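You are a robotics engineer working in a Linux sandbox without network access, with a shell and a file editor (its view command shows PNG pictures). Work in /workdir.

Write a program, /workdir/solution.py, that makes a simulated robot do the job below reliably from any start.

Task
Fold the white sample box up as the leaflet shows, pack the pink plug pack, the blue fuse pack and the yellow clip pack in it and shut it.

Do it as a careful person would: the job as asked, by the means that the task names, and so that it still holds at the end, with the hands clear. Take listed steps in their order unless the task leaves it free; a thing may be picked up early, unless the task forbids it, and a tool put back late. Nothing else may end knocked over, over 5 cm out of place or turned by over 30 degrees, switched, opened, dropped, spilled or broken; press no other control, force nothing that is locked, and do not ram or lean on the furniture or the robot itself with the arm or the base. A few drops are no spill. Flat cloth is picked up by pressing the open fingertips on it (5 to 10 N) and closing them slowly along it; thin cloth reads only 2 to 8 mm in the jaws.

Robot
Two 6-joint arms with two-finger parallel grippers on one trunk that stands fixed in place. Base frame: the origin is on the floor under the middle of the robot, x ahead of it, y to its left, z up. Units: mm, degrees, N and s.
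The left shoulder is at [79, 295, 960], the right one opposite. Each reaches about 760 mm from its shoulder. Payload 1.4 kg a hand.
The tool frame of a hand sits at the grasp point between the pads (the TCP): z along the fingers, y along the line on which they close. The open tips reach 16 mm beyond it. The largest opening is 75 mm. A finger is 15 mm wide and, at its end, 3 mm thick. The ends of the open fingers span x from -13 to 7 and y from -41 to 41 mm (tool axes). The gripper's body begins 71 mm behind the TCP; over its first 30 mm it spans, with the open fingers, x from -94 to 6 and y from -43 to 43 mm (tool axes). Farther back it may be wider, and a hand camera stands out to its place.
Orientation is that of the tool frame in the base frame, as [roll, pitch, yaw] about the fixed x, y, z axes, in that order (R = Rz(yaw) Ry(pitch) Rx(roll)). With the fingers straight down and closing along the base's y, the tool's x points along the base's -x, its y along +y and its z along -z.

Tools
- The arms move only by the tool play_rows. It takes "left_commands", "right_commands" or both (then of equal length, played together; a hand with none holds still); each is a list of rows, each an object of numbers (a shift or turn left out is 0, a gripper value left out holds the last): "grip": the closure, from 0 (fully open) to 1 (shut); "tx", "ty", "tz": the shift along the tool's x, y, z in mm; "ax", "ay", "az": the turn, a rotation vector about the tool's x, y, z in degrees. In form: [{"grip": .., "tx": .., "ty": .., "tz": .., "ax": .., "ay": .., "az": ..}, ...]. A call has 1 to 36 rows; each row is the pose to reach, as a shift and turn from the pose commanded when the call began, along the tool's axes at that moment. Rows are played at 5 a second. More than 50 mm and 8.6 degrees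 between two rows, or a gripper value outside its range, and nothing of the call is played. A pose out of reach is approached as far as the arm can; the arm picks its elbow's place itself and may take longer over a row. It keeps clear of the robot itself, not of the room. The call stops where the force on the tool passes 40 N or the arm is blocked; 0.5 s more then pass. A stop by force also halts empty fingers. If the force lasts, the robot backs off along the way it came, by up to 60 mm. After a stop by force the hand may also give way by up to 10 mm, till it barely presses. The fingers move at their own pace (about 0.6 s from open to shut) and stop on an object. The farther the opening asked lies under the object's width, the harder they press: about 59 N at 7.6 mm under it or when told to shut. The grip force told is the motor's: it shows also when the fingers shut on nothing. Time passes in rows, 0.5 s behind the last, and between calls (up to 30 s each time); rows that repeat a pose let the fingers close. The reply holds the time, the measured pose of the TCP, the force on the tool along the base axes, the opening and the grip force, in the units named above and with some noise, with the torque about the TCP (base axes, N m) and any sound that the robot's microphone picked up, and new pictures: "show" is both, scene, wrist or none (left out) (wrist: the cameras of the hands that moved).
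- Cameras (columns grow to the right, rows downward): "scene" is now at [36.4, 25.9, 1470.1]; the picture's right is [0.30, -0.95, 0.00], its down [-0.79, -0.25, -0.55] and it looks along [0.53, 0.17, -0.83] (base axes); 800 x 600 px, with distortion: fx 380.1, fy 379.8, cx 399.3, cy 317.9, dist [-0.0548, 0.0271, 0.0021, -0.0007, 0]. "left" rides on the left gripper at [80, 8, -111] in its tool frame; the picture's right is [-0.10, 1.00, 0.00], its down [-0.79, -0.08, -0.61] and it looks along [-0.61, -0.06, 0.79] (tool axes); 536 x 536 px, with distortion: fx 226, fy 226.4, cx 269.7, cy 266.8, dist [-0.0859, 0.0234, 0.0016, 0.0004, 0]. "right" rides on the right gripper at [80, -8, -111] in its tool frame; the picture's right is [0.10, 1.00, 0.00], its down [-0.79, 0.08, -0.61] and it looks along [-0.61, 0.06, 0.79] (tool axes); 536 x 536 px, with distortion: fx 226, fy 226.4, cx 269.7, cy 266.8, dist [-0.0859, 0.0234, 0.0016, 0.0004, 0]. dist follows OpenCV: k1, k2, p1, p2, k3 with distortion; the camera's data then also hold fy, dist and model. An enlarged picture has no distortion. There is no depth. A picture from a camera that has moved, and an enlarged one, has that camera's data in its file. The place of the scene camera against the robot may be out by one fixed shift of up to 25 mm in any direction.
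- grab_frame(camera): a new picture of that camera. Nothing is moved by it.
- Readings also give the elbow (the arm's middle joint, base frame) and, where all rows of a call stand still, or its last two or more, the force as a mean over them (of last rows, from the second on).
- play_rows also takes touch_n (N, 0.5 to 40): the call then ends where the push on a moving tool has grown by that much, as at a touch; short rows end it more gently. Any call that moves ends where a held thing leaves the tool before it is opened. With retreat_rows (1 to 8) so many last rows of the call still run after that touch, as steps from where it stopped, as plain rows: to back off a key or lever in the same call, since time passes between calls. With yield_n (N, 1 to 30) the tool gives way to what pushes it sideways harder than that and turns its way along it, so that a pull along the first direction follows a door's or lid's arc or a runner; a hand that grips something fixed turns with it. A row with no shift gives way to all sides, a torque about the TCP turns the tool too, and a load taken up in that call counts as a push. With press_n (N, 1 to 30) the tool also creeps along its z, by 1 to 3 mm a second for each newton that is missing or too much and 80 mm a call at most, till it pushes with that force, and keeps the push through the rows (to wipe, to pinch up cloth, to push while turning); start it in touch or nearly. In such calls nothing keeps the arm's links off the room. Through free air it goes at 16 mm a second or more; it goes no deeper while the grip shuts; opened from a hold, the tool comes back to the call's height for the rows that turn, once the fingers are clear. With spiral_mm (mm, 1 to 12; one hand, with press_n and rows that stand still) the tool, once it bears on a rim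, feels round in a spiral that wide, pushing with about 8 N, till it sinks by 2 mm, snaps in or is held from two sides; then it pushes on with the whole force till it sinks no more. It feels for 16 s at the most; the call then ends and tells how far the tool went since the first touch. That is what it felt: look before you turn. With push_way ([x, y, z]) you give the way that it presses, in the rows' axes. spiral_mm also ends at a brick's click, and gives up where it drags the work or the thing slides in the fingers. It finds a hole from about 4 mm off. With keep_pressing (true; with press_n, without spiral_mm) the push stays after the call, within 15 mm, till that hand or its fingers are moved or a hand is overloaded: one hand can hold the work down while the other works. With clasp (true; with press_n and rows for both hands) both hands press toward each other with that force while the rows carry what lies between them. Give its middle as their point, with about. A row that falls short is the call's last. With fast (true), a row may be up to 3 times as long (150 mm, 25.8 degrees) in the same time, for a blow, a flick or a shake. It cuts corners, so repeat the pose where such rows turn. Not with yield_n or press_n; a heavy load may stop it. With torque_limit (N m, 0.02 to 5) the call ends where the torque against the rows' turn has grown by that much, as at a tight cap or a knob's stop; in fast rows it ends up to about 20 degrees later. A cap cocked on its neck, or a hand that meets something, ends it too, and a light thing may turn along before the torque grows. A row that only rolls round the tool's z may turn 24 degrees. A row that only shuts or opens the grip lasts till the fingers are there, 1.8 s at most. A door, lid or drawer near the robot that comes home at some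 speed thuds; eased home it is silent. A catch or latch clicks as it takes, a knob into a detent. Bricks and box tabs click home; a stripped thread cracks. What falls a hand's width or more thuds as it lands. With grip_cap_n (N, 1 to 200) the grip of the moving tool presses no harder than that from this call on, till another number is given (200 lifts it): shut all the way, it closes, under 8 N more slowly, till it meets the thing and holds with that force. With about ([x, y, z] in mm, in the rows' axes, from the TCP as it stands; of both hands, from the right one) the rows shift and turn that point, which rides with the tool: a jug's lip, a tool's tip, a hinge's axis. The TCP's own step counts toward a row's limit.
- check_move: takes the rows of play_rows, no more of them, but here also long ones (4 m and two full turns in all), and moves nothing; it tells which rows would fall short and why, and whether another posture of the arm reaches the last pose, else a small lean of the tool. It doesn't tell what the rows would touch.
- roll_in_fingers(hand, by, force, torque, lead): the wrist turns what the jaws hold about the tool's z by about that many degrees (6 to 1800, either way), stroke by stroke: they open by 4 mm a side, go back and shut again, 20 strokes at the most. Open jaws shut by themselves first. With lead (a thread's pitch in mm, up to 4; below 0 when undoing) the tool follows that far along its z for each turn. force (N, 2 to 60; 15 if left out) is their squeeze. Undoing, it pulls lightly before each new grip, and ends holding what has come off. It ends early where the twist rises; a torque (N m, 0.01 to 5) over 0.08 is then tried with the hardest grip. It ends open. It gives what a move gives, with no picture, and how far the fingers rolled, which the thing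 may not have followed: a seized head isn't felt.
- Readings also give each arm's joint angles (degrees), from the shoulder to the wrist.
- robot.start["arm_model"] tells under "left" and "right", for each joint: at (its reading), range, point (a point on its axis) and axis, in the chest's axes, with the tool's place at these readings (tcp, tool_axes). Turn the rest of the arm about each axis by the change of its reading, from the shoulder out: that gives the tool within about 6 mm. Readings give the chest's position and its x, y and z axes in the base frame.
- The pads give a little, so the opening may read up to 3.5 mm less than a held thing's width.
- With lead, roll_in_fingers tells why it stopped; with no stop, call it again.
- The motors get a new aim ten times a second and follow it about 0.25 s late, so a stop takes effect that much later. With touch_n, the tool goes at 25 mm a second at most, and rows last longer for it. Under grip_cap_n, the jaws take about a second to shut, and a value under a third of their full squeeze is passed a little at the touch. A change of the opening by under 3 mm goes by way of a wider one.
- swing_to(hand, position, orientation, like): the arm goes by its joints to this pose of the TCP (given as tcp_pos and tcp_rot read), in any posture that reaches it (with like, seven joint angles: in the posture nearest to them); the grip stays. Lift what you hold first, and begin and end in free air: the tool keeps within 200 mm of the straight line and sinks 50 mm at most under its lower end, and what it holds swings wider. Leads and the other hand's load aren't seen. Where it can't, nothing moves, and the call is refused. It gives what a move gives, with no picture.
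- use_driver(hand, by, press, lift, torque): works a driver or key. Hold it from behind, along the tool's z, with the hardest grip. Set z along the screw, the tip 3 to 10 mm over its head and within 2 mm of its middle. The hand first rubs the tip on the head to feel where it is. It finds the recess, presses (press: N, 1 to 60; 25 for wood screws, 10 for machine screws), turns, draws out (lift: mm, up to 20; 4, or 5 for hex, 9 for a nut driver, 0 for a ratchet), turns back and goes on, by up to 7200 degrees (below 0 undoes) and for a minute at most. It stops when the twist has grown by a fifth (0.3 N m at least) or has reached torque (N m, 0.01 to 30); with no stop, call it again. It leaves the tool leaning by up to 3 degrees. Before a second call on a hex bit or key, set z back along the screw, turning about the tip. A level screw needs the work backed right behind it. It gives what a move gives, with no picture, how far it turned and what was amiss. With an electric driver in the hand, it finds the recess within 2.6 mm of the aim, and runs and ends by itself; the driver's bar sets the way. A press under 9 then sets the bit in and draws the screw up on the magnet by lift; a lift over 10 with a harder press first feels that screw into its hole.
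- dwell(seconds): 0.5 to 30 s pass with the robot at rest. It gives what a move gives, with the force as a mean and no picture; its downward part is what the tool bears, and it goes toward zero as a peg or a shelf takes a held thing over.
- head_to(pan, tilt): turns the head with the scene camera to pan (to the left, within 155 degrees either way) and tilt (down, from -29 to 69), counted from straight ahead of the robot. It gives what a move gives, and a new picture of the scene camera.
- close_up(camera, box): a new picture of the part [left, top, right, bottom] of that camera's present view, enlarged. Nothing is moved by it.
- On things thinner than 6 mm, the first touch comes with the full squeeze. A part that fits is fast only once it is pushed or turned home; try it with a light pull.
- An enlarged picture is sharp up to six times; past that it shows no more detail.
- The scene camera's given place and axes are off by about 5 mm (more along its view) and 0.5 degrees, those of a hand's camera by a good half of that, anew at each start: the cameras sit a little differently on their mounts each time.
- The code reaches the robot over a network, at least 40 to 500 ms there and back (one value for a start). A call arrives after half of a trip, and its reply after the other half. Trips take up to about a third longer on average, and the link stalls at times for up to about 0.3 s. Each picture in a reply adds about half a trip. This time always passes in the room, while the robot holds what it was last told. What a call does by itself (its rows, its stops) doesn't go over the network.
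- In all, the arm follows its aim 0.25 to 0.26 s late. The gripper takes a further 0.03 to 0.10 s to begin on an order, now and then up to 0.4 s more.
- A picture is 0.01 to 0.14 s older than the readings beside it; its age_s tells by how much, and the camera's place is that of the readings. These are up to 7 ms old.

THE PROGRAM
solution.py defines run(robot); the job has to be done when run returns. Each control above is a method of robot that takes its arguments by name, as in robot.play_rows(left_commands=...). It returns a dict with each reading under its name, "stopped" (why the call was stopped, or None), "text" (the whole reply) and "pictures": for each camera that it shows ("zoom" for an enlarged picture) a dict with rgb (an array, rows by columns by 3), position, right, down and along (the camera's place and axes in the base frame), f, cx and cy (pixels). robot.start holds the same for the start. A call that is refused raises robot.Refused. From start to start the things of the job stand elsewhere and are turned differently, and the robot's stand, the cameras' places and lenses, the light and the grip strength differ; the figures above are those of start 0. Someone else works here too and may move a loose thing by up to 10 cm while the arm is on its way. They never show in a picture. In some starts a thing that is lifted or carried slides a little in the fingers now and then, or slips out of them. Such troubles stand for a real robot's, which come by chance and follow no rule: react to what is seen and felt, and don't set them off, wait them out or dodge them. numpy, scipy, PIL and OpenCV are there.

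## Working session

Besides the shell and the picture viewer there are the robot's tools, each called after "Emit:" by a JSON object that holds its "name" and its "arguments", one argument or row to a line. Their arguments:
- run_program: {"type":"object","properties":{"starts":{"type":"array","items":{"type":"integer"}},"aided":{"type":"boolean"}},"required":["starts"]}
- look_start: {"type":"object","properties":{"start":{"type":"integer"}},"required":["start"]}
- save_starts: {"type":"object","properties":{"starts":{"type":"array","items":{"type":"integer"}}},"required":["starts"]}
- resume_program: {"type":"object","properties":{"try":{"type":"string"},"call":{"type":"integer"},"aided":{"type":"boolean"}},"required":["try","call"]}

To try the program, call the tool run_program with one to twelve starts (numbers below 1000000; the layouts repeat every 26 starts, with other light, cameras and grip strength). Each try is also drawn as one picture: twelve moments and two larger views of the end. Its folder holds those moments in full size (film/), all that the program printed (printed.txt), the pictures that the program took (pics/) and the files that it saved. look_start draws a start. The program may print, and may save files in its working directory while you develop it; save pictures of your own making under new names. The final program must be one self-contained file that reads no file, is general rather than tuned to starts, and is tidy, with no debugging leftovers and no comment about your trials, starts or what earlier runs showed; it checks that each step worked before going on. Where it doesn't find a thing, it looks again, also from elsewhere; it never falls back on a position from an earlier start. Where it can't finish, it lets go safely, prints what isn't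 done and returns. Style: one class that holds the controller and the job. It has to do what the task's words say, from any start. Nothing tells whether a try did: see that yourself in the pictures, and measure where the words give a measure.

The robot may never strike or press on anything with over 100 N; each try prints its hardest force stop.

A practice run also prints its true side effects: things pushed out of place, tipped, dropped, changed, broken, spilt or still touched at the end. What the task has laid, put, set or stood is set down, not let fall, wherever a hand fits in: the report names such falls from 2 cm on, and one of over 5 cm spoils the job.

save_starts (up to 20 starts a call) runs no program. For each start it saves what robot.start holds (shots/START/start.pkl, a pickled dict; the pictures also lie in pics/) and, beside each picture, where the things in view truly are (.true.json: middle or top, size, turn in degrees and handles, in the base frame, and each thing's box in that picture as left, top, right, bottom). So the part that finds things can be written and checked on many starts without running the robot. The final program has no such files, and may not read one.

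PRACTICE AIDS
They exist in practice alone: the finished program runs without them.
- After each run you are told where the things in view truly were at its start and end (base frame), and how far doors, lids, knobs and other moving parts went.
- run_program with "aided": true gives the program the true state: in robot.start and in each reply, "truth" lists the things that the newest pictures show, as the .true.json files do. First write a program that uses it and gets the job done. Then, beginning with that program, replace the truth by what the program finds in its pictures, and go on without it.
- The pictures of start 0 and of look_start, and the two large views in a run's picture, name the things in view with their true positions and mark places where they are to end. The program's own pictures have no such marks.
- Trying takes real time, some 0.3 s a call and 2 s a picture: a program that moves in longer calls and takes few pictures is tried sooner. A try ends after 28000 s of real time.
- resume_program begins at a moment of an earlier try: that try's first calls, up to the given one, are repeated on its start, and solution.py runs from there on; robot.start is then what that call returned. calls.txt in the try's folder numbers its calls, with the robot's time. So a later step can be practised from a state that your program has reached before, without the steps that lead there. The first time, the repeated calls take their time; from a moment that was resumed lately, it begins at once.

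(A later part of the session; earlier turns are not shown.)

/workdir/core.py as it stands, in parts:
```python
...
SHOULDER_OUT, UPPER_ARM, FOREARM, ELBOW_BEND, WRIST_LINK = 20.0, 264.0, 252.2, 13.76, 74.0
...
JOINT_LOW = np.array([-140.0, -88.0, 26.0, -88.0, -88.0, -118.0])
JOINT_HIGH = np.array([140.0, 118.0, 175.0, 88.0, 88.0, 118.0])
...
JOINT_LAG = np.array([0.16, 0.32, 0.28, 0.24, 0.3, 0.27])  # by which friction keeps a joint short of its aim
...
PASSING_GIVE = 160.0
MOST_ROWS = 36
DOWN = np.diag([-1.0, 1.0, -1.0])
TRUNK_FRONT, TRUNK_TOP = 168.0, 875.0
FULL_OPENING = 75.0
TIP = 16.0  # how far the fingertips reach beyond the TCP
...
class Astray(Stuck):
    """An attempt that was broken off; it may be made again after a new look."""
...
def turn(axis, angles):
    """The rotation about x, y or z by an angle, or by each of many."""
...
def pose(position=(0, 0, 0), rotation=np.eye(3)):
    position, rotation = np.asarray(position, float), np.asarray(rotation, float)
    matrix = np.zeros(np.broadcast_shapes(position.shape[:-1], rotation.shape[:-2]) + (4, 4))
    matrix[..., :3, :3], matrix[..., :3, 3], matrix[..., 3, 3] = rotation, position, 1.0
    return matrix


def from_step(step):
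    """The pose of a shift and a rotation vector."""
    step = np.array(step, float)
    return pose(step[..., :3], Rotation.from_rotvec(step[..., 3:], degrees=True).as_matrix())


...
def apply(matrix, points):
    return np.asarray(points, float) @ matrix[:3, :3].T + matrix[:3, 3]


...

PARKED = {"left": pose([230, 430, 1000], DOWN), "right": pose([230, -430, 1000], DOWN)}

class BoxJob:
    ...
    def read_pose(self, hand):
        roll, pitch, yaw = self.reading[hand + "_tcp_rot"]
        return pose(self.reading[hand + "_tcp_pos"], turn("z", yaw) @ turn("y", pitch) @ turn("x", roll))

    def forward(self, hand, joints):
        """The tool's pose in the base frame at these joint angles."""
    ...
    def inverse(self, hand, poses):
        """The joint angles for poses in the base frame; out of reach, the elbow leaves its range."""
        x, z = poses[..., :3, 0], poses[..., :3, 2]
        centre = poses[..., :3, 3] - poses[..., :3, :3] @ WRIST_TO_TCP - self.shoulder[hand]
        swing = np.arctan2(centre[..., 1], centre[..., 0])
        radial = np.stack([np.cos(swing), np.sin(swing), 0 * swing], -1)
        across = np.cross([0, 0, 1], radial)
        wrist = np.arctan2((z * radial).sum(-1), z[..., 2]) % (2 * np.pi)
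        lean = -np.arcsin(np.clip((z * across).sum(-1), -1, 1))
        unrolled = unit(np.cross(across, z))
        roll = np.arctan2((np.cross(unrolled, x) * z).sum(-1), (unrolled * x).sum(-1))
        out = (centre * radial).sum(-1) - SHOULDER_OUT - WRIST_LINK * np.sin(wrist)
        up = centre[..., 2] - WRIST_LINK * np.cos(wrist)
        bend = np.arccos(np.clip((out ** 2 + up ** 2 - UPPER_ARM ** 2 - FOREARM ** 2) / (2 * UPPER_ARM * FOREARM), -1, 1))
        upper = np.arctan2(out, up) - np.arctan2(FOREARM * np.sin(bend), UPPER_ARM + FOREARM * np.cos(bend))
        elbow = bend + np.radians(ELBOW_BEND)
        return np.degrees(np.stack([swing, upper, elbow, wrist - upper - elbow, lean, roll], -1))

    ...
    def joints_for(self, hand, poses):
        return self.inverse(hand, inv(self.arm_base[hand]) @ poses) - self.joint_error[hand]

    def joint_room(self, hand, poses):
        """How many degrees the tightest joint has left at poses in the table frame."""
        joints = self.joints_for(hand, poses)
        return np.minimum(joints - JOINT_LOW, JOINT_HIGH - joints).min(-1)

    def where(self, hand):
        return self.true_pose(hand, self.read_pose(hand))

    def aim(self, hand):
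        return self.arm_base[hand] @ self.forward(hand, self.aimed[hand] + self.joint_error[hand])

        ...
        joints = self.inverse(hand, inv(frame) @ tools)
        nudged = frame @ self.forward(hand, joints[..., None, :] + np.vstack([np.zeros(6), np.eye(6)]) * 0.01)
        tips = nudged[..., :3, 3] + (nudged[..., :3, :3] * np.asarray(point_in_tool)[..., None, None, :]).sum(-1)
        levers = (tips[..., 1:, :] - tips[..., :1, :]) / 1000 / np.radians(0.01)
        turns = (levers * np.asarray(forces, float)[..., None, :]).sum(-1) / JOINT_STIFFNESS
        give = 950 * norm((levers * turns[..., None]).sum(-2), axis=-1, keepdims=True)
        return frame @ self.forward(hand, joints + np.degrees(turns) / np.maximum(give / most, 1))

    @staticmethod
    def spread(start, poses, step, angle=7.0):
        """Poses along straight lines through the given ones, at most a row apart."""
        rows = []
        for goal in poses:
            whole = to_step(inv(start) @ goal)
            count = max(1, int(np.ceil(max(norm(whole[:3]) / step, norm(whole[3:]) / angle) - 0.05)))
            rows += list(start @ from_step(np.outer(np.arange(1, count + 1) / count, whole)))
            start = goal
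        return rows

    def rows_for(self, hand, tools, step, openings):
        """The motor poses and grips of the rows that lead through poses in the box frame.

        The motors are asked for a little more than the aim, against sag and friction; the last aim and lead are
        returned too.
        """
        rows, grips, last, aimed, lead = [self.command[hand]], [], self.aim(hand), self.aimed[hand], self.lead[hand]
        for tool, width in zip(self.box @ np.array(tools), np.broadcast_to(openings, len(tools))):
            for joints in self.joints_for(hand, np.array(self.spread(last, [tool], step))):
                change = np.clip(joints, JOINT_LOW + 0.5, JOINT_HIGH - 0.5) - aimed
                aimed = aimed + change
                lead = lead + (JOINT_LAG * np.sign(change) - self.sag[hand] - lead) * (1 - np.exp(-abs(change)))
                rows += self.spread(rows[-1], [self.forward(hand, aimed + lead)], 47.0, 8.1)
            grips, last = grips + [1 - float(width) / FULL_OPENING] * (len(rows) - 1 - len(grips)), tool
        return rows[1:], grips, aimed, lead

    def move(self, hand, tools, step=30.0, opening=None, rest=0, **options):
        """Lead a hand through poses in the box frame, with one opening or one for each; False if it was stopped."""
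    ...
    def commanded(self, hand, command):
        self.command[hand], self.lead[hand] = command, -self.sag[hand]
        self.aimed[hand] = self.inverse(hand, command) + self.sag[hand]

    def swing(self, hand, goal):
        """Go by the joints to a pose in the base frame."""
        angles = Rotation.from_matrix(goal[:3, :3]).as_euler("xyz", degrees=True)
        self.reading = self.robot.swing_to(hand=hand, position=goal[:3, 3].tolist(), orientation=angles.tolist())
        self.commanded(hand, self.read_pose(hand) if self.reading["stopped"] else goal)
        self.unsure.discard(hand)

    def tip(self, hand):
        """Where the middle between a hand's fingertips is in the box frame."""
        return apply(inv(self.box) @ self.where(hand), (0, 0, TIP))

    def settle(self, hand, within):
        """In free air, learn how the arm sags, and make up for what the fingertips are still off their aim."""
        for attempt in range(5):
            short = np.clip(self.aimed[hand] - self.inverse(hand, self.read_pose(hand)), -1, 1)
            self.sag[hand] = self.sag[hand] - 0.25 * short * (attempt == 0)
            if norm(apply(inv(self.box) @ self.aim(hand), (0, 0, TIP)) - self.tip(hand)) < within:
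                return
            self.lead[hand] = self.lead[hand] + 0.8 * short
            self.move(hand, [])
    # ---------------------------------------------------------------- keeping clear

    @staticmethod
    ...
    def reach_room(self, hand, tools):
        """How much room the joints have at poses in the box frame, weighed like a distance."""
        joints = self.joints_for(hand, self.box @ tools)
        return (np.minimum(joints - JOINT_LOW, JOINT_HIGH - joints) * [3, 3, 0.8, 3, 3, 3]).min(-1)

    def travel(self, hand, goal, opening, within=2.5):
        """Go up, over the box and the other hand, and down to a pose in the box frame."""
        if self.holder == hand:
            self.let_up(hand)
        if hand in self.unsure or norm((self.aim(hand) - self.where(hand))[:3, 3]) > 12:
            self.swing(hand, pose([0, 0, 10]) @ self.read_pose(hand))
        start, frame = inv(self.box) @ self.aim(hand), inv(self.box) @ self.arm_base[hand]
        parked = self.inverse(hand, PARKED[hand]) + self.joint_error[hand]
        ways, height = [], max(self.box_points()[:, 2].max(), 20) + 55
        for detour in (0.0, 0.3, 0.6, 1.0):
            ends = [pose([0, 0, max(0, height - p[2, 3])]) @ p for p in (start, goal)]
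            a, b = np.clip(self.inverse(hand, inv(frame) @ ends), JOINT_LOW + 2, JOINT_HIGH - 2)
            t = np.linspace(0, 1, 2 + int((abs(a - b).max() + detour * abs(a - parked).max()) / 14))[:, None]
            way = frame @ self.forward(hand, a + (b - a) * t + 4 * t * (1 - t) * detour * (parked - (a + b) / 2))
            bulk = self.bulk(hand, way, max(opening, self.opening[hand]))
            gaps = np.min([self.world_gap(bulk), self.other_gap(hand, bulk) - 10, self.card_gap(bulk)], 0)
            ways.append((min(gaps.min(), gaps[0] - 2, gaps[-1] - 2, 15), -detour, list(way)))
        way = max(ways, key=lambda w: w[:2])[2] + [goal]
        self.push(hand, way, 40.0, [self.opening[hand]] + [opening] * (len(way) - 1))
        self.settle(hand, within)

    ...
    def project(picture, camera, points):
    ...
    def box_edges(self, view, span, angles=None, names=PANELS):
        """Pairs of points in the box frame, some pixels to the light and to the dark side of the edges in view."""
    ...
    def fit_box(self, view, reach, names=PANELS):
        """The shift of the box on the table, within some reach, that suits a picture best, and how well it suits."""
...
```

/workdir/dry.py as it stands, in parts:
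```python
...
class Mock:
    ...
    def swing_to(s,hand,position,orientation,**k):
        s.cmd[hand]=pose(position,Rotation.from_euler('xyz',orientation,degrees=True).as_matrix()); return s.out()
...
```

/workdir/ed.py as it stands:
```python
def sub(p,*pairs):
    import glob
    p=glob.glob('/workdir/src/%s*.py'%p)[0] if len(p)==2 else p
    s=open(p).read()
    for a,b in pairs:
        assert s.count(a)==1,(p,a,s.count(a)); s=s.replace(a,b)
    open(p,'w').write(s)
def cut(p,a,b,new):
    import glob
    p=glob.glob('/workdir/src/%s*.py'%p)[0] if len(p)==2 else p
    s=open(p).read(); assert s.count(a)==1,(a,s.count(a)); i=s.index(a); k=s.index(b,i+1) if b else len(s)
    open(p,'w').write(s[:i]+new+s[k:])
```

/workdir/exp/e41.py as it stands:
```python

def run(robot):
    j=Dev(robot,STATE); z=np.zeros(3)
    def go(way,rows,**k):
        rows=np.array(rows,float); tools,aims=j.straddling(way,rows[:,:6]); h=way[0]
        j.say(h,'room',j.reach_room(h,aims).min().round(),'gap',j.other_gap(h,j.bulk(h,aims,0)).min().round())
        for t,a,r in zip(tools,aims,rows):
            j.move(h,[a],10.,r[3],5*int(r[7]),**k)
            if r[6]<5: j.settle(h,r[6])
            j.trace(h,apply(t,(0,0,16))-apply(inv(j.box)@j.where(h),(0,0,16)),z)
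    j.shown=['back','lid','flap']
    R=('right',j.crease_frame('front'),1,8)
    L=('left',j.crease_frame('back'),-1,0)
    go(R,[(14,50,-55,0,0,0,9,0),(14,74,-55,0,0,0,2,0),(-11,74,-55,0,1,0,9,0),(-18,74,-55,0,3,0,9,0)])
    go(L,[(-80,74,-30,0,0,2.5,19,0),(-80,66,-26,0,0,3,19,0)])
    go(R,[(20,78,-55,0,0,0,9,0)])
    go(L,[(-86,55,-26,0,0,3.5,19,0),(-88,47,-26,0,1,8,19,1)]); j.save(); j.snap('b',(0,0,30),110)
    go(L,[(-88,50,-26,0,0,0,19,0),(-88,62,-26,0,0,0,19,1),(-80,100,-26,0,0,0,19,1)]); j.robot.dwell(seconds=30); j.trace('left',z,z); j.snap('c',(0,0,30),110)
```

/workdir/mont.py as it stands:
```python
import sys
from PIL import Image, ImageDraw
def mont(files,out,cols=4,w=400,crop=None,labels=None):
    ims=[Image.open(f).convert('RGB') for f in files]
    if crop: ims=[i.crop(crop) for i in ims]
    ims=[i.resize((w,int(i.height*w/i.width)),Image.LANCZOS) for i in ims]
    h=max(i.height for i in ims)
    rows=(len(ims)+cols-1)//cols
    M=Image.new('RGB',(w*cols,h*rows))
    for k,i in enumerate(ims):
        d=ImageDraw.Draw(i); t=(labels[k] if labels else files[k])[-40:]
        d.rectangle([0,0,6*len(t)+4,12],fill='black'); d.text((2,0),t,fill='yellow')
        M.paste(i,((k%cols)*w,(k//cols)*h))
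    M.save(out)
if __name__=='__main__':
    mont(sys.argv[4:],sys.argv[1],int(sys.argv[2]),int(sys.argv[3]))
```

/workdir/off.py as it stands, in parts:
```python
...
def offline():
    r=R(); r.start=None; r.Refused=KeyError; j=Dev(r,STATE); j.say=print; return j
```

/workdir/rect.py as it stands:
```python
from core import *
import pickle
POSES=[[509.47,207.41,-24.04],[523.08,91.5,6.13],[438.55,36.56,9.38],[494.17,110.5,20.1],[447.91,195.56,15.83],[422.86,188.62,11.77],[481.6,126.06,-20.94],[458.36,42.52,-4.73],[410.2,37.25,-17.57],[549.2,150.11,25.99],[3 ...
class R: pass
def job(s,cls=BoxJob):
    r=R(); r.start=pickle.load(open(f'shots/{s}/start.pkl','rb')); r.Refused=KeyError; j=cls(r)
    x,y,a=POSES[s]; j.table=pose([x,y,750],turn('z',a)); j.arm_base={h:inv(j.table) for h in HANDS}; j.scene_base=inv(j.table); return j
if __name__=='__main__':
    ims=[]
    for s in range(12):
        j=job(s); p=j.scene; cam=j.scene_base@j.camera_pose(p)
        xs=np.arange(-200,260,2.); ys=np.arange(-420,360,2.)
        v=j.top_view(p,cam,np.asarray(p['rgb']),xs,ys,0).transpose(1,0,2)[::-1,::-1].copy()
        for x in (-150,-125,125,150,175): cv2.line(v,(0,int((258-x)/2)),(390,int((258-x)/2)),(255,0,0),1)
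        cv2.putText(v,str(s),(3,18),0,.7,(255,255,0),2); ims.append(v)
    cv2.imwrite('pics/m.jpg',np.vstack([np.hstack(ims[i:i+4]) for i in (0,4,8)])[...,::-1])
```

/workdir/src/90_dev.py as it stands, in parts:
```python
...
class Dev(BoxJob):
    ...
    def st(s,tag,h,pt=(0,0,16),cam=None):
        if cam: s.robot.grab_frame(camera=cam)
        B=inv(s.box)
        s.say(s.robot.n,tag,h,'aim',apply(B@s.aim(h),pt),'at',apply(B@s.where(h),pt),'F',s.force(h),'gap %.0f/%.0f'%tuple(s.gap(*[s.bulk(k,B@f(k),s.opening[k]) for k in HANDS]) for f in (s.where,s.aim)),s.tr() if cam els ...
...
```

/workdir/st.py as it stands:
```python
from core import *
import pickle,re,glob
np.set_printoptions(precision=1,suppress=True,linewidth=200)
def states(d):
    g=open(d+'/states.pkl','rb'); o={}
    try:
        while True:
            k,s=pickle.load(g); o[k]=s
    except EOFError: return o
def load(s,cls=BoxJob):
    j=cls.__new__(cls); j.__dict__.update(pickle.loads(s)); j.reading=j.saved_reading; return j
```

```bash
cd /workdir && for r in 064 066 067; do grep "^#\|heard" runs/${r}_start7/log.txt | sed 's/ex \[[^]]*\] //' | grep -v room | cut -c1-150 | tail -30; echo; done; grep "^#\|heard" runs/061_start7/log.txt | sed 's/ex \[[^]]*\] //' | grep -v room | cut -c1-150 | head -14;  grep "^#\|heard" runs/068_start7/log.txt | sed 's/ex \[[^]]*\] //' | grep -v room | cut -c1-150 | head -12; grep "^#\|heard" runs/060_start7/log.txt | cut -c1-150 | head -40; cat exp/e41.py | tail -12
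```

```text
# 470 miss [-2.6 -1.7  5. ] F [0. 0. 1.] w0 back=91 lid=68 flap=96 NW=93 FW=88
# 472 miss [-0.8 -0.7 10.8] F [ 0. -1. -0.] w0 back=91 lid=68 flap=96 NW=93 FW=88
# 474 miss [-1.4 -2.7  3.9] F [ 0. -1. -1.] w0 back=91 lid=68 flap=96 NW=93 FW=88
# 476 miss [-0.9 -3.   2.7] F [-2. -0. -1.] w0 back=91 lid=68 flap=101 NW=93 FW=88
# 478 miss [-0.6 -6.3  1.1] F [-1. -1.  0.] w0 back=91 lid=68 flap=112 NW=93 FW=88
# 481 miss [ 1.6 -2.3  2.4] F [0. 1. 2.] w0 back=89 lid=78 flap=114 NW=93 FW=88
# 483 miss [ 2.7 -4.3  8.5] F [ 1. -0.  1.] w0 back=87 lid=90 flap=96 NW=93 FW=88
# 485 miss [-1.9 -1.3  7.9] F [-1. -0. -0.] w0 back=87 lid=90 flap=96 NW=93 FW=88
# 487 miss [ 2.6 -6.   8.9] F [-3. -0.  1.] w0 back=91 lid=91 flap=96 NW=93 FW=88
# 489 miss [ 3.1 -7.1  4.3] F [-1.  2.  4.] w0 back=91 lid=93 flap=96 NW=93 FW=88
# 491 miss [ 3.6 -8.3  5.4] F [ 1.  2. 12.] w0 back=91 lid=93 flap=96 NW=93 FW=88
# saved 492 
# 495 miss [ 2.3 -6.9  3.4] F [3. 0. 2.] w0 back=91 lid=93 flap=96 NW=93 FW=88
# 497 miss [ 0.2 -3.1  2. ] F [ 3. -1.  0.] w0 back=90 lid=91 flap=96 NW=93 FW=88
# 499 miss [-0.2 -2.4  4.7] F [-0.  1.  0.] w0 back=88 lid=86 flap=96 NW=93 FW=88

# 522 miss [-1.5 -0.8  7.4] F [ 2.  0. -1.] w0 back=91 lid=62 flap=78
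# 524 miss [-1.9 -1.1 10.7] F [ 1. -1. -1.] w0 back=91 lid=63 flap=78
# 526 miss [-0.6  3.5 11.1] F [ 1. -1. -1.] w0 back=91 lid=63 flap=90
# 528 miss [ 0.1  1.5 12.1] F [ 2. -1. -2.] w0 back=91 lid=62 flap=102
# 530 miss [ 0.1 -2.1 -9.4] F [2. 2. 6.] w0 back=91 lid=62 flap=102
# 532 miss [  0.   -2.  -15.4] F [-1.  3.  7.] w0 back=91 lid=64 flap=100
# 534 miss [-2.1 -0.4  8.1] F [1. 1. 0.] w0 back=90 lid=72 flap=68
# 536 miss [ 1.1 -5.7 -0. ] F [-4.  3.  4.] w0 back=91 lid=83 flap=45
# 538 miss [ 1.5 -7.9 -1.8] F [-0.  3. 11.] w0 back=91 lid=88 flap=3
# saved 539 
# 542 miss [-0.2 -4.6 -2.8] F [ 0. -0.  0.] w0 back=90 lid=86 flap=23
# 544 miss [ 0.2 -2.3  4.8] F [-0.  1.  0.] w0 back=90 lid=83 flap=29
# 546 miss [1.1 0.6 5.7] F [-0.  0. -0.] w0 back=83 lid=67 flap=41
# 548 miss [0. 0. 0.] F [-0.  0. -0.] w0 back=82 lid=66 flap=41

# 522 miss [-1.  -1.7  1.7] F [ 1. -1.  0.] w0 back=91 lid=63 flap=78
# 526 miss [ 0.3  0.  -1.9] F [ 2.  1. -1.] w0 back=91 lid=63 flap=78
# 528 miss [-0.1  0.6 -2.7] F [-3. -2.  1.] w0 back=90 lid=63 flap=98
# 530 miss [-0.6 -1.7 -2.3] F [-2. -3.  0.] w0 back=90 lid=63 flap=128
# 532 miss [-0.3 -7.2  1.1] F [-3.  3.  4.] w0 back=85 lid=76 flap=105
# 534 miss [ 2.6 -4.4 10. ] F [-1.  0.  0.] w0 back=89 lid=85 flap=94
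# 536 miss [-0.8  0.2  0.6] F [-0.  0. -0.] w0 back=89 lid=85 flap=94
# 538 miss [ 2.8 -7.8 10.1] F [3. 1. 2.] w0 back=91 lid=92 flap=89
# 540 miss [ 3.5 -9.8  4.8] F [-0.  4. 11.] w0 back=91 lid=93 flap=88
# saved 541 
# 544 miss [ 1.2 -0.5  1.6] F [1. 0. 1.] w0 back=88 lid=92 flap=88
# 546 miss [0.6 0.  1.2] F [ 0. -0. -0.] w0 back=86 lid=86 flap=91
# 548 miss [0.8 0.7 0.7] F [-0.  0. -0.] w0 back=82 lid=66 flap=86
# 550 miss [0. 0. 0.] F [-0.  0. -0.] w0 back=82 lid=66 flap=86

# 423 miss [-0.7 -2.  -2.8] F [-2. -1.  1.] w8 back=-0 lid=0 flap=96 NW=93 FW=88 NBE=89 FBE=83
# 425 miss [ 0.9 -0.3  3.7] F [ 4.  2. -2.] w0 back=-0 lid=0 flap=96 NW=93 FW=88 FBE=83
# 427 miss [1.6 4.  4. ] F [-1. -2. 10.] w9 back=9 lid=7 flap=96 NW=93 FW=88
# 428 LOOK [-24.3  13.6   0.2] front=90 rim=91 inner=90 back=9 lid=7 flap=96 FS=89 FFE=90 FBE=83 FW=88 NS=89 NFE=90 NBE=89 NW=93
# saved 429 
# 431 miss [ 0.1 -4.6  1. ] F [ 3.  2. -1.] w0 back=15 lid=12 flap=96 NW=93 FW=88
# 433 miss [0.9 0.1 1.2] F [-2.  2. -1.] w0 back=30 lid=13 flap=96 NW=93 FW=88
# 435 miss [-0.7  3.9 -2.7] F [ 2.  2. -1.] w0 back=45 lid=12 flap=96 NW=93 FW=88
# 437 miss [0.1 0.  3.1] F [-2.  2. -0.] w0 back=57 lid=11 flap=96 NW=93 FW=88
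# 439 miss [ 0.8  2.4 -0.2] F [2. 1. 0.] w0 back=82 lid=10 flap=96 NW=93 FW=88
# 441 miss [ 1.2 -3.   0.6] F [-0.  1.  1.] w0 back=91 lid=16 flap=96 NW=93 FW=88
# saved 442 
# 444 miss [-0.2  1.5  0.1] F [-1. -2.  1.] w24 back=91 lid=15 flap=96 NW=93 FW=88
# 446 miss [-0.2  0.5 13. ] F [ 0. -0. -1.] w24 back=91 lid=16 flap=96 NW=93 FW=88
# 546 LOOK [-27.4   2.6  -0.5] front=89 rim=89 inner=90 back=83 lid=67 flap=41 FS=89 FFE=90 FBE=83 FW=88 NS=89 NFE=90 NBE=89 NW=93
# 548 miss [-1.4 -1.4 -1.2] F [ 2.  0. -1.] w0 back=82 lid=66 flap=41
# 550 miss [-2.   0.6 -0.1] F [-1.  0. -1.] w0 back=82 lid=66 flap=41
# 554 miss [-1.3 -0.8 -1. ] F [0. 0. 1.] w0 back=82 lid=66 flap=41
# 556 miss [ 2.1 -0.3  6. ] F [-1. -2.  1.] w0 back=82 lid=67 flap=50
# 558 miss [0.9 1.4 1.4] F [ 4. -0.  0.] w0 back=83 lid=67 flap=50
# 560 miss [-0.8 -0.7 -0.8] F [-0. -0.  0.] w66 back=82 lid=67 flap=50
# 563 miss [ 0.7 -0.7  1.3] F [ 1. -1.  1.] w66 back=83 lid=67 flap=50
# 565 miss [1.7 1.  1.3] F [-0.  1.  0.] w66 back=82 lid=67 flap=54
# saved 566 
# 568 miss [ 1.9 -2.3  6.6] F [ 0. -0.  2.] w0 back=83 lid=68 flap=62
# 570 miss [2.1 2.7 0.9] F [-1.  1. -1.] w66 back=83 lid=67 flap=65
# 331 LOOK [-45.3  20.1  -0.4] front=90 rim=91 inner=88 FS=89 FFE=90 FBE=83 NS=89 NFE=90 NBE=89
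# 337 LOOK [-46.3  20.1  -0.3] front=90 rim=91 inner=88 FS=89 FFE=90 FBE=83 NS=89 NFE=90 NBE=89
# 343 LOOK [-47.   20.   -0.3] front=90 rim=91 inner=88 FS=89 FFE=90 FBE=83 NS=89 NFE=90 NBE=89 NW=11
# 348 LOOK [-47.5  20.   -0.3] front=90 rim=91 inner=88 FS=89 FFE=90 FBE=83 NS=89 NFE=90 NBE=89 NW=82
# 352 l 1 w 18 g 0 roll 31 tilt 0 in [-36.9   3.9] out [-21.9  13. ] F [-2.  1. 14.] est 156 NW=156.7 NBE=89.1 FBE=83.2 NS=89.1 FS=89.1 inner=88.3 NFE
# 354 l 1 w 18 g 0 roll 31 tilt 0 in [-37.1   3.6] out [-22.   12.7] F [-0.  1. 14.] est 156 NW=156.7 NBE=89.1 FBE=83.2 NS=89.1 FS=89.1 inner=88.4 NFE
# 357 LOOK [-47.9  20.2  -0.3] front=89 rim=91 inner=88 FS=89 FFE=90 FBE=83 NS=89 NFE=90 NBE=89 NW=94
# saved 358 
# 363 LOOK [-48.   20.2  -0.1] front=89 rim=91 inner=88 FS=89 FFE=90 FBE=83 NS=89 NFE=90 NBE=89 NW=94
# 368 LOOK [-48.   20.5  -0.1] front=89 rim=91 inner=88 FS=89 FFE=90 FBE=83 FW=8 NS=89 NFE=90 NBE=89 NW=94
# 373 LOOK [-58.8  13.3   5. ] front=89 rim=91 inner=88 FS=89 FFE=90 FBE=83 FW=35 NS=89 NFE=90 NBE=89 NW=93
# 378 LOOK [-59.1  13.3   5.1] front=89 rim=91 inner=88 FS=89 FFE=90 FBE=83 FW=81 NS=89 NFE=90 NBE=89 NW=93
# 382 l -1 w 18 g 0 roll 32 tilt -1 in [-38.2   2.3] out [-23.   11.8] F [ 3. -1.  7.] est 156 FW=147.0 NW=93.3 FBE=83.2 NBE=89.0 FS=89.1 NS=89.1 inne
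# 384 l -1 w 18 g 0 roll 32 tilt -1 in [-38.5   2.1] out [-23.3  11.6] F [ 3. -1.  8.] est 157 FW=147.4 NW=93.3 FBE=83.1 NBE=89.0 FS=89.1 NS=89.1 inne
# 387 LOOK [-59.6  13.3   5.4] front=89 rim=91 inner=88 FS=89 FFE=90 FBE=83 FW=88 NS=89 NFE=90 NBE=89 NW=93
# saved 388 
# 393 LOOK [-59.9  14.    5.4] front=89 rim=91 inner=88 flap=23 FS=89 FFE=90 FBE=83 FW=88 NS=89 NFE=90 NBE=89 NW=93
# 398 LOOK [-59.6  13.9   5.5] front=89 rim=90 inner=88 flap=86 FS=89 FFE=90 FBE=83 FW=88 NS=89 NFE=90 NBE=89 NW=93
# 402 l -1 w 16 g 0 roll 31 tilt -0 in [-38.6   3.2] out [-24.7  11.6] F [ 3. -1. 13.] est 160 flap=158.2 NW=93.2 FW=87.8 NBE=88.9 FBE=83.1 NS=89.1 FS
# 404 l -1 w 15 g 0 roll 31 tilt -0 in [-38.6   3.1] out [-25.7  10.8] F [ 2. -2. 14.] est 162 flap=160.4 NW=93.2 FW=87.7 NBE=88.9 FBE=83.1 NS=89.1 FS
# 407 LOOK [-59.6  13.9   5.5] front=89 rim=90 inner=88 flap=96 FS=89 FFE=90 FBE=83 FW=88 NS=89 NFE=90 NBE=89 NW=93
# saved 408 
# saved 410 
        for t,a,r in zip(tools,aims,rows):
            j.move(h,[a],10.,r[3],5*int(r[7]),**k)
            if r[6]<5: j.settle(h,r[6])
            j.trace(h,apply(t,(0,0,16))-apply(inv(j.box)@j.where(h),(0,0,16)),z)
    j.shown=['back','lid','flap']
    R=('right',j.crease_frame('front'),1,8)
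    L=('left',j.crease_frame('back'),-1,0)
    go(R,[(14,50,-55,0,0,0,9,0),(14,74,-55,0,0,0,2,0),(-11,74,-55,0,1,0,9,0),(-18,74,-55,0,3,0,9,0)])
    go(L,[(-80,74,-30,0,0,2.5,19,0),(-80,66,-26,0,0,3,19,0)])
    go(R,[(20,78,-55,0,0,0,9,0)])
    go(L,[(-86,55,-26,0,0,3.5,19,0),(-88,47,-26,0,1,8,19,1)]); j.save(); j.snap('b',(0,0,30),110)
    go(L,[(-88,50,-26,0,0,0,19,0),(-88,62,-26,0,0,0,19,1),(-80,100,-26,0,0,0,19,1)]); j.robot.dwell(seconds=30); j.trace('left',z,z); j.snap('c',(0,0,30),110)
```

```bash
cd /workdir && cp -r src src_ctx7
cat pl.py; cat vt2.py; cat > /tmp/a.py <<'E'
from st import *
import json
d='runs/071_start5'; S=states(d)
def picfor(d,j,h):
    P=j.read_pose(h)@j.mount[h]; best=None
    for f in glob.glob(f'{d}/pics/*_{h}.json'):
        c=json.load(open(f)); e=norm(np.array(c['position'])-P[:3,3])
        if best is None or e<best[0]: best=(e,f,c)
    c=best[2]; c['rgb']=cv2.imread(best[1][:-4]+'png')[...,::-1].copy(); c['on hand']=True; return c
ims=[]
for n in (115,102,209,223):
    j=load(S[n]); p=picfor(d,j,'left'); print([k for k in p]) if n==115 else 0
    cam=j.where('left')@j.mount['left']@from_step(j.mount_error['left'])
    print(n,[len(j.box_edges((p,cam),s)) for s in (8,4,2,1.5)],j.fit_box((p,cam),6)[1])
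    im=p['rgb'].copy()
    for a,b in j.project(p,inv(j.box)@cam,j.box_edges((p,cam),1.5)): cv2.circle(im,tuple(int(v) for v in (a+b)/2),1,(255,0,0),-1)
    ims.append(im)
cv2.imwrite('pics/m.jpg',np.vstack([np.hstack(ims[:2]),np.hstack(ims[2:])])[...,::-1])
E
python3 /tmp/a.py
```

```text
import glob
open('/workdir/core.py','w').write(''.join(open(p).read() for p in sorted(glob.glob('/workdir/src/[0-8]*.py'))))
from rect import *
import json,time,sys
np.set_printoptions(precision=0,suppress=True,linewidth=200)
def full(s,cls=BoxJob):
    j=job(s,cls); T={}
    for f in glob.glob(f'shots/{s}/pics/*.true.json'):
        d=json.load(open(f)); d=d if isinstance(d,list) else d.get('things',d); T.update({t['name']:t for t in d})
    j.packs={n:(inv(j.table)@pose(t['centre'],turn('z',t['yaw'])),np.array(t['size'])) for n,t in T.items() if n.endswith(' pack')}
    j.ground=np.vstack([j.ground]+[p[0][:3,3] for p in j.packs.values()]); return j
if __name__=='__main__':
  for s in range(13):
    j=full(s); o=[]; j.angle['near side']=88; t=time.time()
    def need(*st):
        r=j.step_room(st[0],pose()[None])[0]
        if r<=0:
            S=j.best_shift(st); j.box=j.box@S; o.append('%s %.0f>%s %.0f'%(st[0],r,to_step(j.box)[[0,1,5]],j.step_room(st[0],pose()[None])[0]))
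    need('far side','front','rim'); j.angle['far side']=88; need('front','rim')
    for n in PANELS:
        if 'ear' in n: j.angle[n]=90
    need('rim','front'); j.angle.update(front=90,rim=90,inner=90)
    need('near wing','flap','far wing'); j.angle['near wing']=90; need('far wing','flap'); j.angle['far wing']=90; need('flap')
    print(s,' | '.join(o),'%.0fs'%(time.time()-t)); print('     ',[(n[0],*map(int,to_step(p[0])[[0,1,5]]),*[int(norm((apply(j.table,p[0][:3,3])-j.shoulder[h])[:2])) for h in HANDS]) for n,p in j.packs.items()])
from vt import *
fs=[f for a in sys.argv[1:] for f in sorted(glob.glob(a))]
for f in fs:
    d=pickle.load(open(f,'rb')); j=mk(d['state']); pic={k:v for k,v in d['pic'].items() if isinstance(k,str)}; view=pic,d['cam']
    t=time.time(); ok=j.read_box(view,d['panels']); t=time.time()-t; T=d['truth']
    print(f[5:-4],ok,'%.1fs'%t,'%.2f'%j.agreement(view,1.5,j.box_edges(view,1.5)).mean(),to_step(j.box)[[0,1,5]],' '.join('%s %.0f/%.0f'%(short(n),j.angle[n],T.get(n,-99)) for n in d['panels']))
    draw(j,view,'/tmp/v_%s.jpg'%f[5:-4].replace('/','_'))
['position', 'right', 'down', 'along', 'f', 'cx', 'cy', 'fy', 'dist', 'model', 'age_s', 'rgb', 'on hand']
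115 [3, 31, 45, 59] 0.0
102 [20, 33, 69, 85] 0.51355594
209 [19, 40, 89, 104] 0.49168095
223 [21, 45, 93, 110] 0.44394293
```

View /workdir/pics/m.jpg

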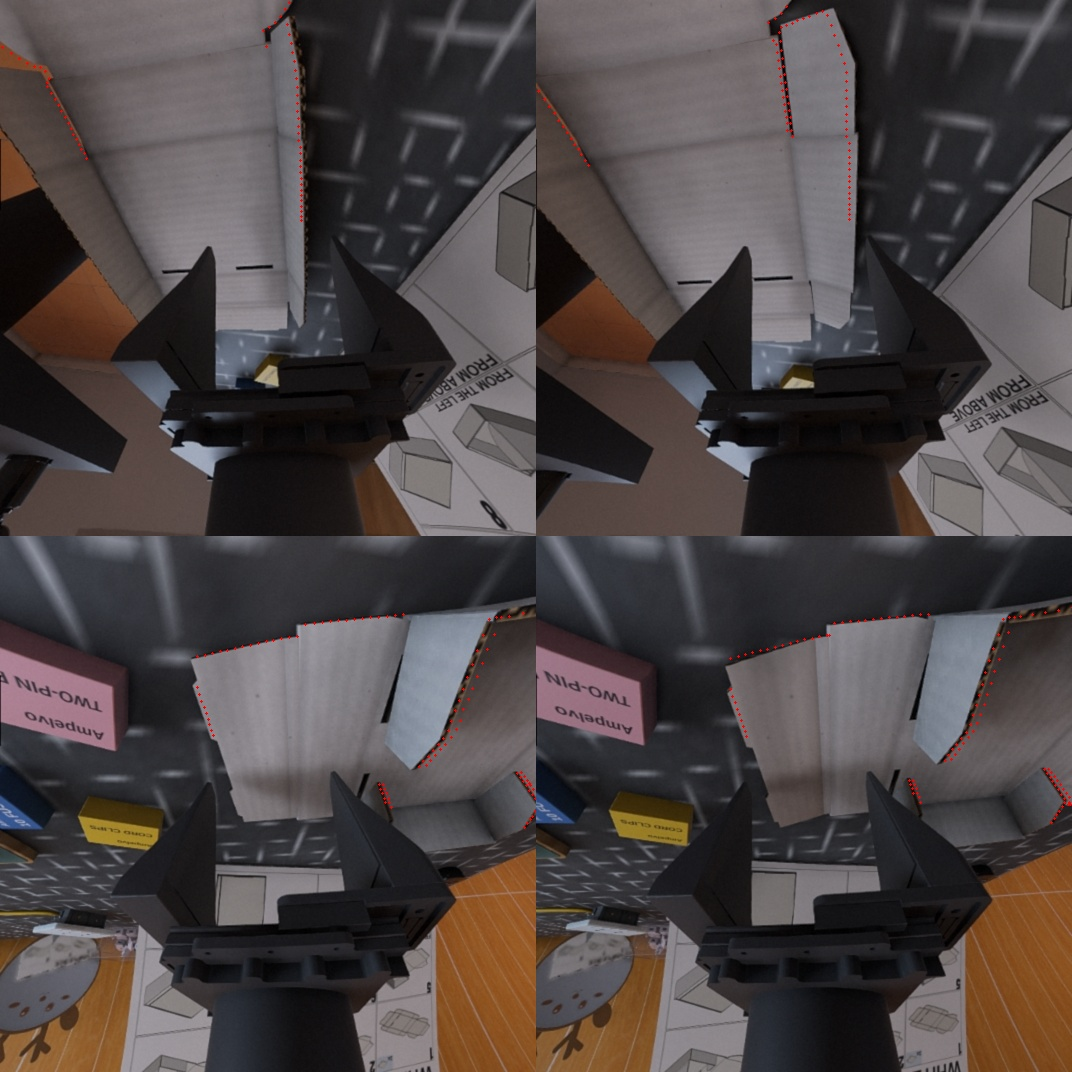

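```bash
cd /workdir && cat > /tmp/e.py <<'E'
from ed import *
sub('10',
('''        bend = np.arccos(np.clip((out ** 2 + up ** 2 - UPPER_ARM ** 2 - FOREARM ** 2) / (2 * UPPER_ARM * FOREARM), -1, 1))
''','''        stretch = (out ** 2 + up ** 2 - UPPER_ARM ** 2 - FOREARM ** 2) / (2 * UPPER_ARM * FOREARM)
        bend = np.arccos(np.clip(stretch, -1, 1)) - np.arccosh(np.maximum(stretch, 1))
'''),
('''    def joint_room(self, hand, poses):
        """How many degrees the tightest joint has left at poses in the table frame."""
        joints = self.joints_for(hand, poses)
        return np.minimum(joints - JOINT_LOW, JOINT_HIGH - joints).min(-1)
''','''    @staticmethod
    def within_range(joints, margin):
        """The nearest joint angles that the arm can take; an overstretched arm is drawn in along itself."""
        joints = joints + np.maximum(JOINT_LOW[2] + margin - joints[..., 2:3], 0) * [0, -0.49, 1, -0.51, 0, 0]
        return np.clip(joints, JOINT_LOW + margin, JOINT_HIGH - margin)
'''),
('''            for joints in self.joints_for(hand, np.array(self.spread(last, [tool], step))):
                change = np.clip(joints, JOINT_LOW + 0.5, JOINT_HIGH - 0.5) - aimed
                aimed = aimed + change
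                lead = lead + (JOINT_LAG * np.sign(change) - self.sag[hand] - lead) * (1 - np.exp(-abs(change)))
                rows += self.spread(rows[-1], [self.forward(hand, aimed + lead)], 47.0, 8.1)
''','''            for joints in self.within_range(self.joints_for(hand, np.array(self.spread(last, [tool], step))), 0.5):
                parts = 1 + int(abs(joints - aimed)[2] / np.interp(joints[2], (40, 80), ELBOW_STEPS))
                for change in [(joints - aimed) / parts] * parts:
                    aimed = aimed + change
                    lead = lead + (JOINT_LAG * np.sign(change) - self.sag[hand] - lead) * (1 - np.exp(-abs(change)))
                    rows += self.spread(rows[-1], [self.forward(hand, aimed + lead)], 47.0, 8.1)
'''),
('''        """Go by the joints to a pose in the base frame."""
        angles = Rotation.from_matrix(goal[:3, :3]).as_euler("xyz", degrees=True)
        self.reading = self.robot.swing_to(hand=hand, position=goal[:3, 3].tolist(), orientation=angles.tolist())
        self.commanded(hand, self.read_pose(hand) if self.reading["stopped"] else goal)
        self.unsure.discard(hand)
''','''        """Go by the joints to a pose in the base frame; False if the arm finds no way."""
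        angles = Rotation.from_matrix(goal[:3, :3]).as_euler("xyz", degrees=True)
        try:
            self.reading = self.robot.swing_to(hand=hand, position=goal[:3, 3].tolist(), orientation=angles.tolist())
        except self.robot.Refused:
            return False
        self.commanded(hand, self.read_pose(hand) if self.reading["stopped"] else goal)
        self.unsure.discard(hand)
        return True

    def regain(self, hand):
        """After a stop it isn't known which pose the rows count from; set it anew, a little higher."""
        for _ in range(3):
            joints = self.within_range(self.inverse(hand, pose([0, 0, 10]) @ self.read_pose(hand)), 3)
            if self.swing(hand, self.forward(hand, joints)):
                return
            self.move(hand, [pose([0, 0, 30]) @ inv(self.box) @ self.where(hand)])
'''),
('''            short = np.clip(self.aimed[hand] - self.inverse(hand, self.read_pose(hand)), -1, 1)
            self.sag[hand] = self.sag[hand] - 0.25 * short * (attempt == 0)
            if norm(apply(inv(self.box) @ self.aim(hand), (0, 0, TIP)) - self.tip(hand)) < within:
                return
''','''            short = np.clip(self.aimed[hand] - self.inverse(hand, self.read_pose(hand)), -1, 1)
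            off = norm(apply(inv(self.box) @ self.aim(hand), (0, 0, TIP)) - self.tip(hand))
            self.sag[hand] = self.sag[hand] - 0.25 * short * (attempt == 0 and hand not in self.unsure)
            if off < within:
                return
            if off > 20 or hand in self.unsure:
                raise Astray("the %s hand did not get to its place" % hand)
'''))
sub('15',
('''        """How much room the joints have at poses in the box frame, weighed like a distance."""
        joints = self.joints_for(hand, self.box @ tools)
        return (np.minimum(joints - JOINT_LOW, JOINT_HIGH - joints) * [3, 3, 0.8, 3, 3, 3]).min(-1)
''','''        """How much room the joints have at poses in the box frame, weighed like a distance."""
        joints = self.joints_for(hand, self.box @ tools)
        rooms, bend = 3 * np.minimum(joints - JOINT_LOW, JOINT_HIGH - joints), np.radians(joints[..., 2] - ELBOW_BEND)
        rooms[..., 2] = (UPPER_ARM + FOREARM) / 8 * bend * abs(bend) - 10
        return rooms.min(-1)
'''),
('''            self.swing(hand, pose([0, 0, 10]) @ self.read_pose(hand))
''','''            self.regain(hand)
'''),
('''np.clip(self.inverse(hand, inv(frame) @ ends), JOINT_LOW + 2, JOINT_HIGH - 2)''','''self.within_range(self.inverse(hand, inv(frame) @ ends), 2)'''))
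sub('00',('''MOST_ROWS = 36
''','''MOST_ROWS = 36
ELBOW_STEPS = (9.0, 18.0)  # a row's most for a stretched and for a bent elbow; faster, its friction reads as a force
'''),
('''PARKED = {"left": pose([230, 430, 1000], DOWN), "right": pose([230, -430, 1000], DOWN)}''',
'''PARKED = {"left": pose([230, 430, 1000], turn("z", -35) @ DOWN), "right": pose([230, -430, 1000], turn("z", 42) @ DOWN)}'''))
E
python3 /tmp/e.py; grep -n joint_room src/*.py; ls runs/071_start10/film; python3 mont.py pics/m.jpg 2 700 runs/071_start10/film/0[89]* runs/071_start10/film/10* runs/071_start3/film/08*
```

```text
00_0s.png
01_27s.png
02_51s.png
03_76s.png
04_104s.png
05_138s.png
06_214s.png
07_273s.png
08_359s.png
09_458s.png
10_581s.png
11_708s.png
```

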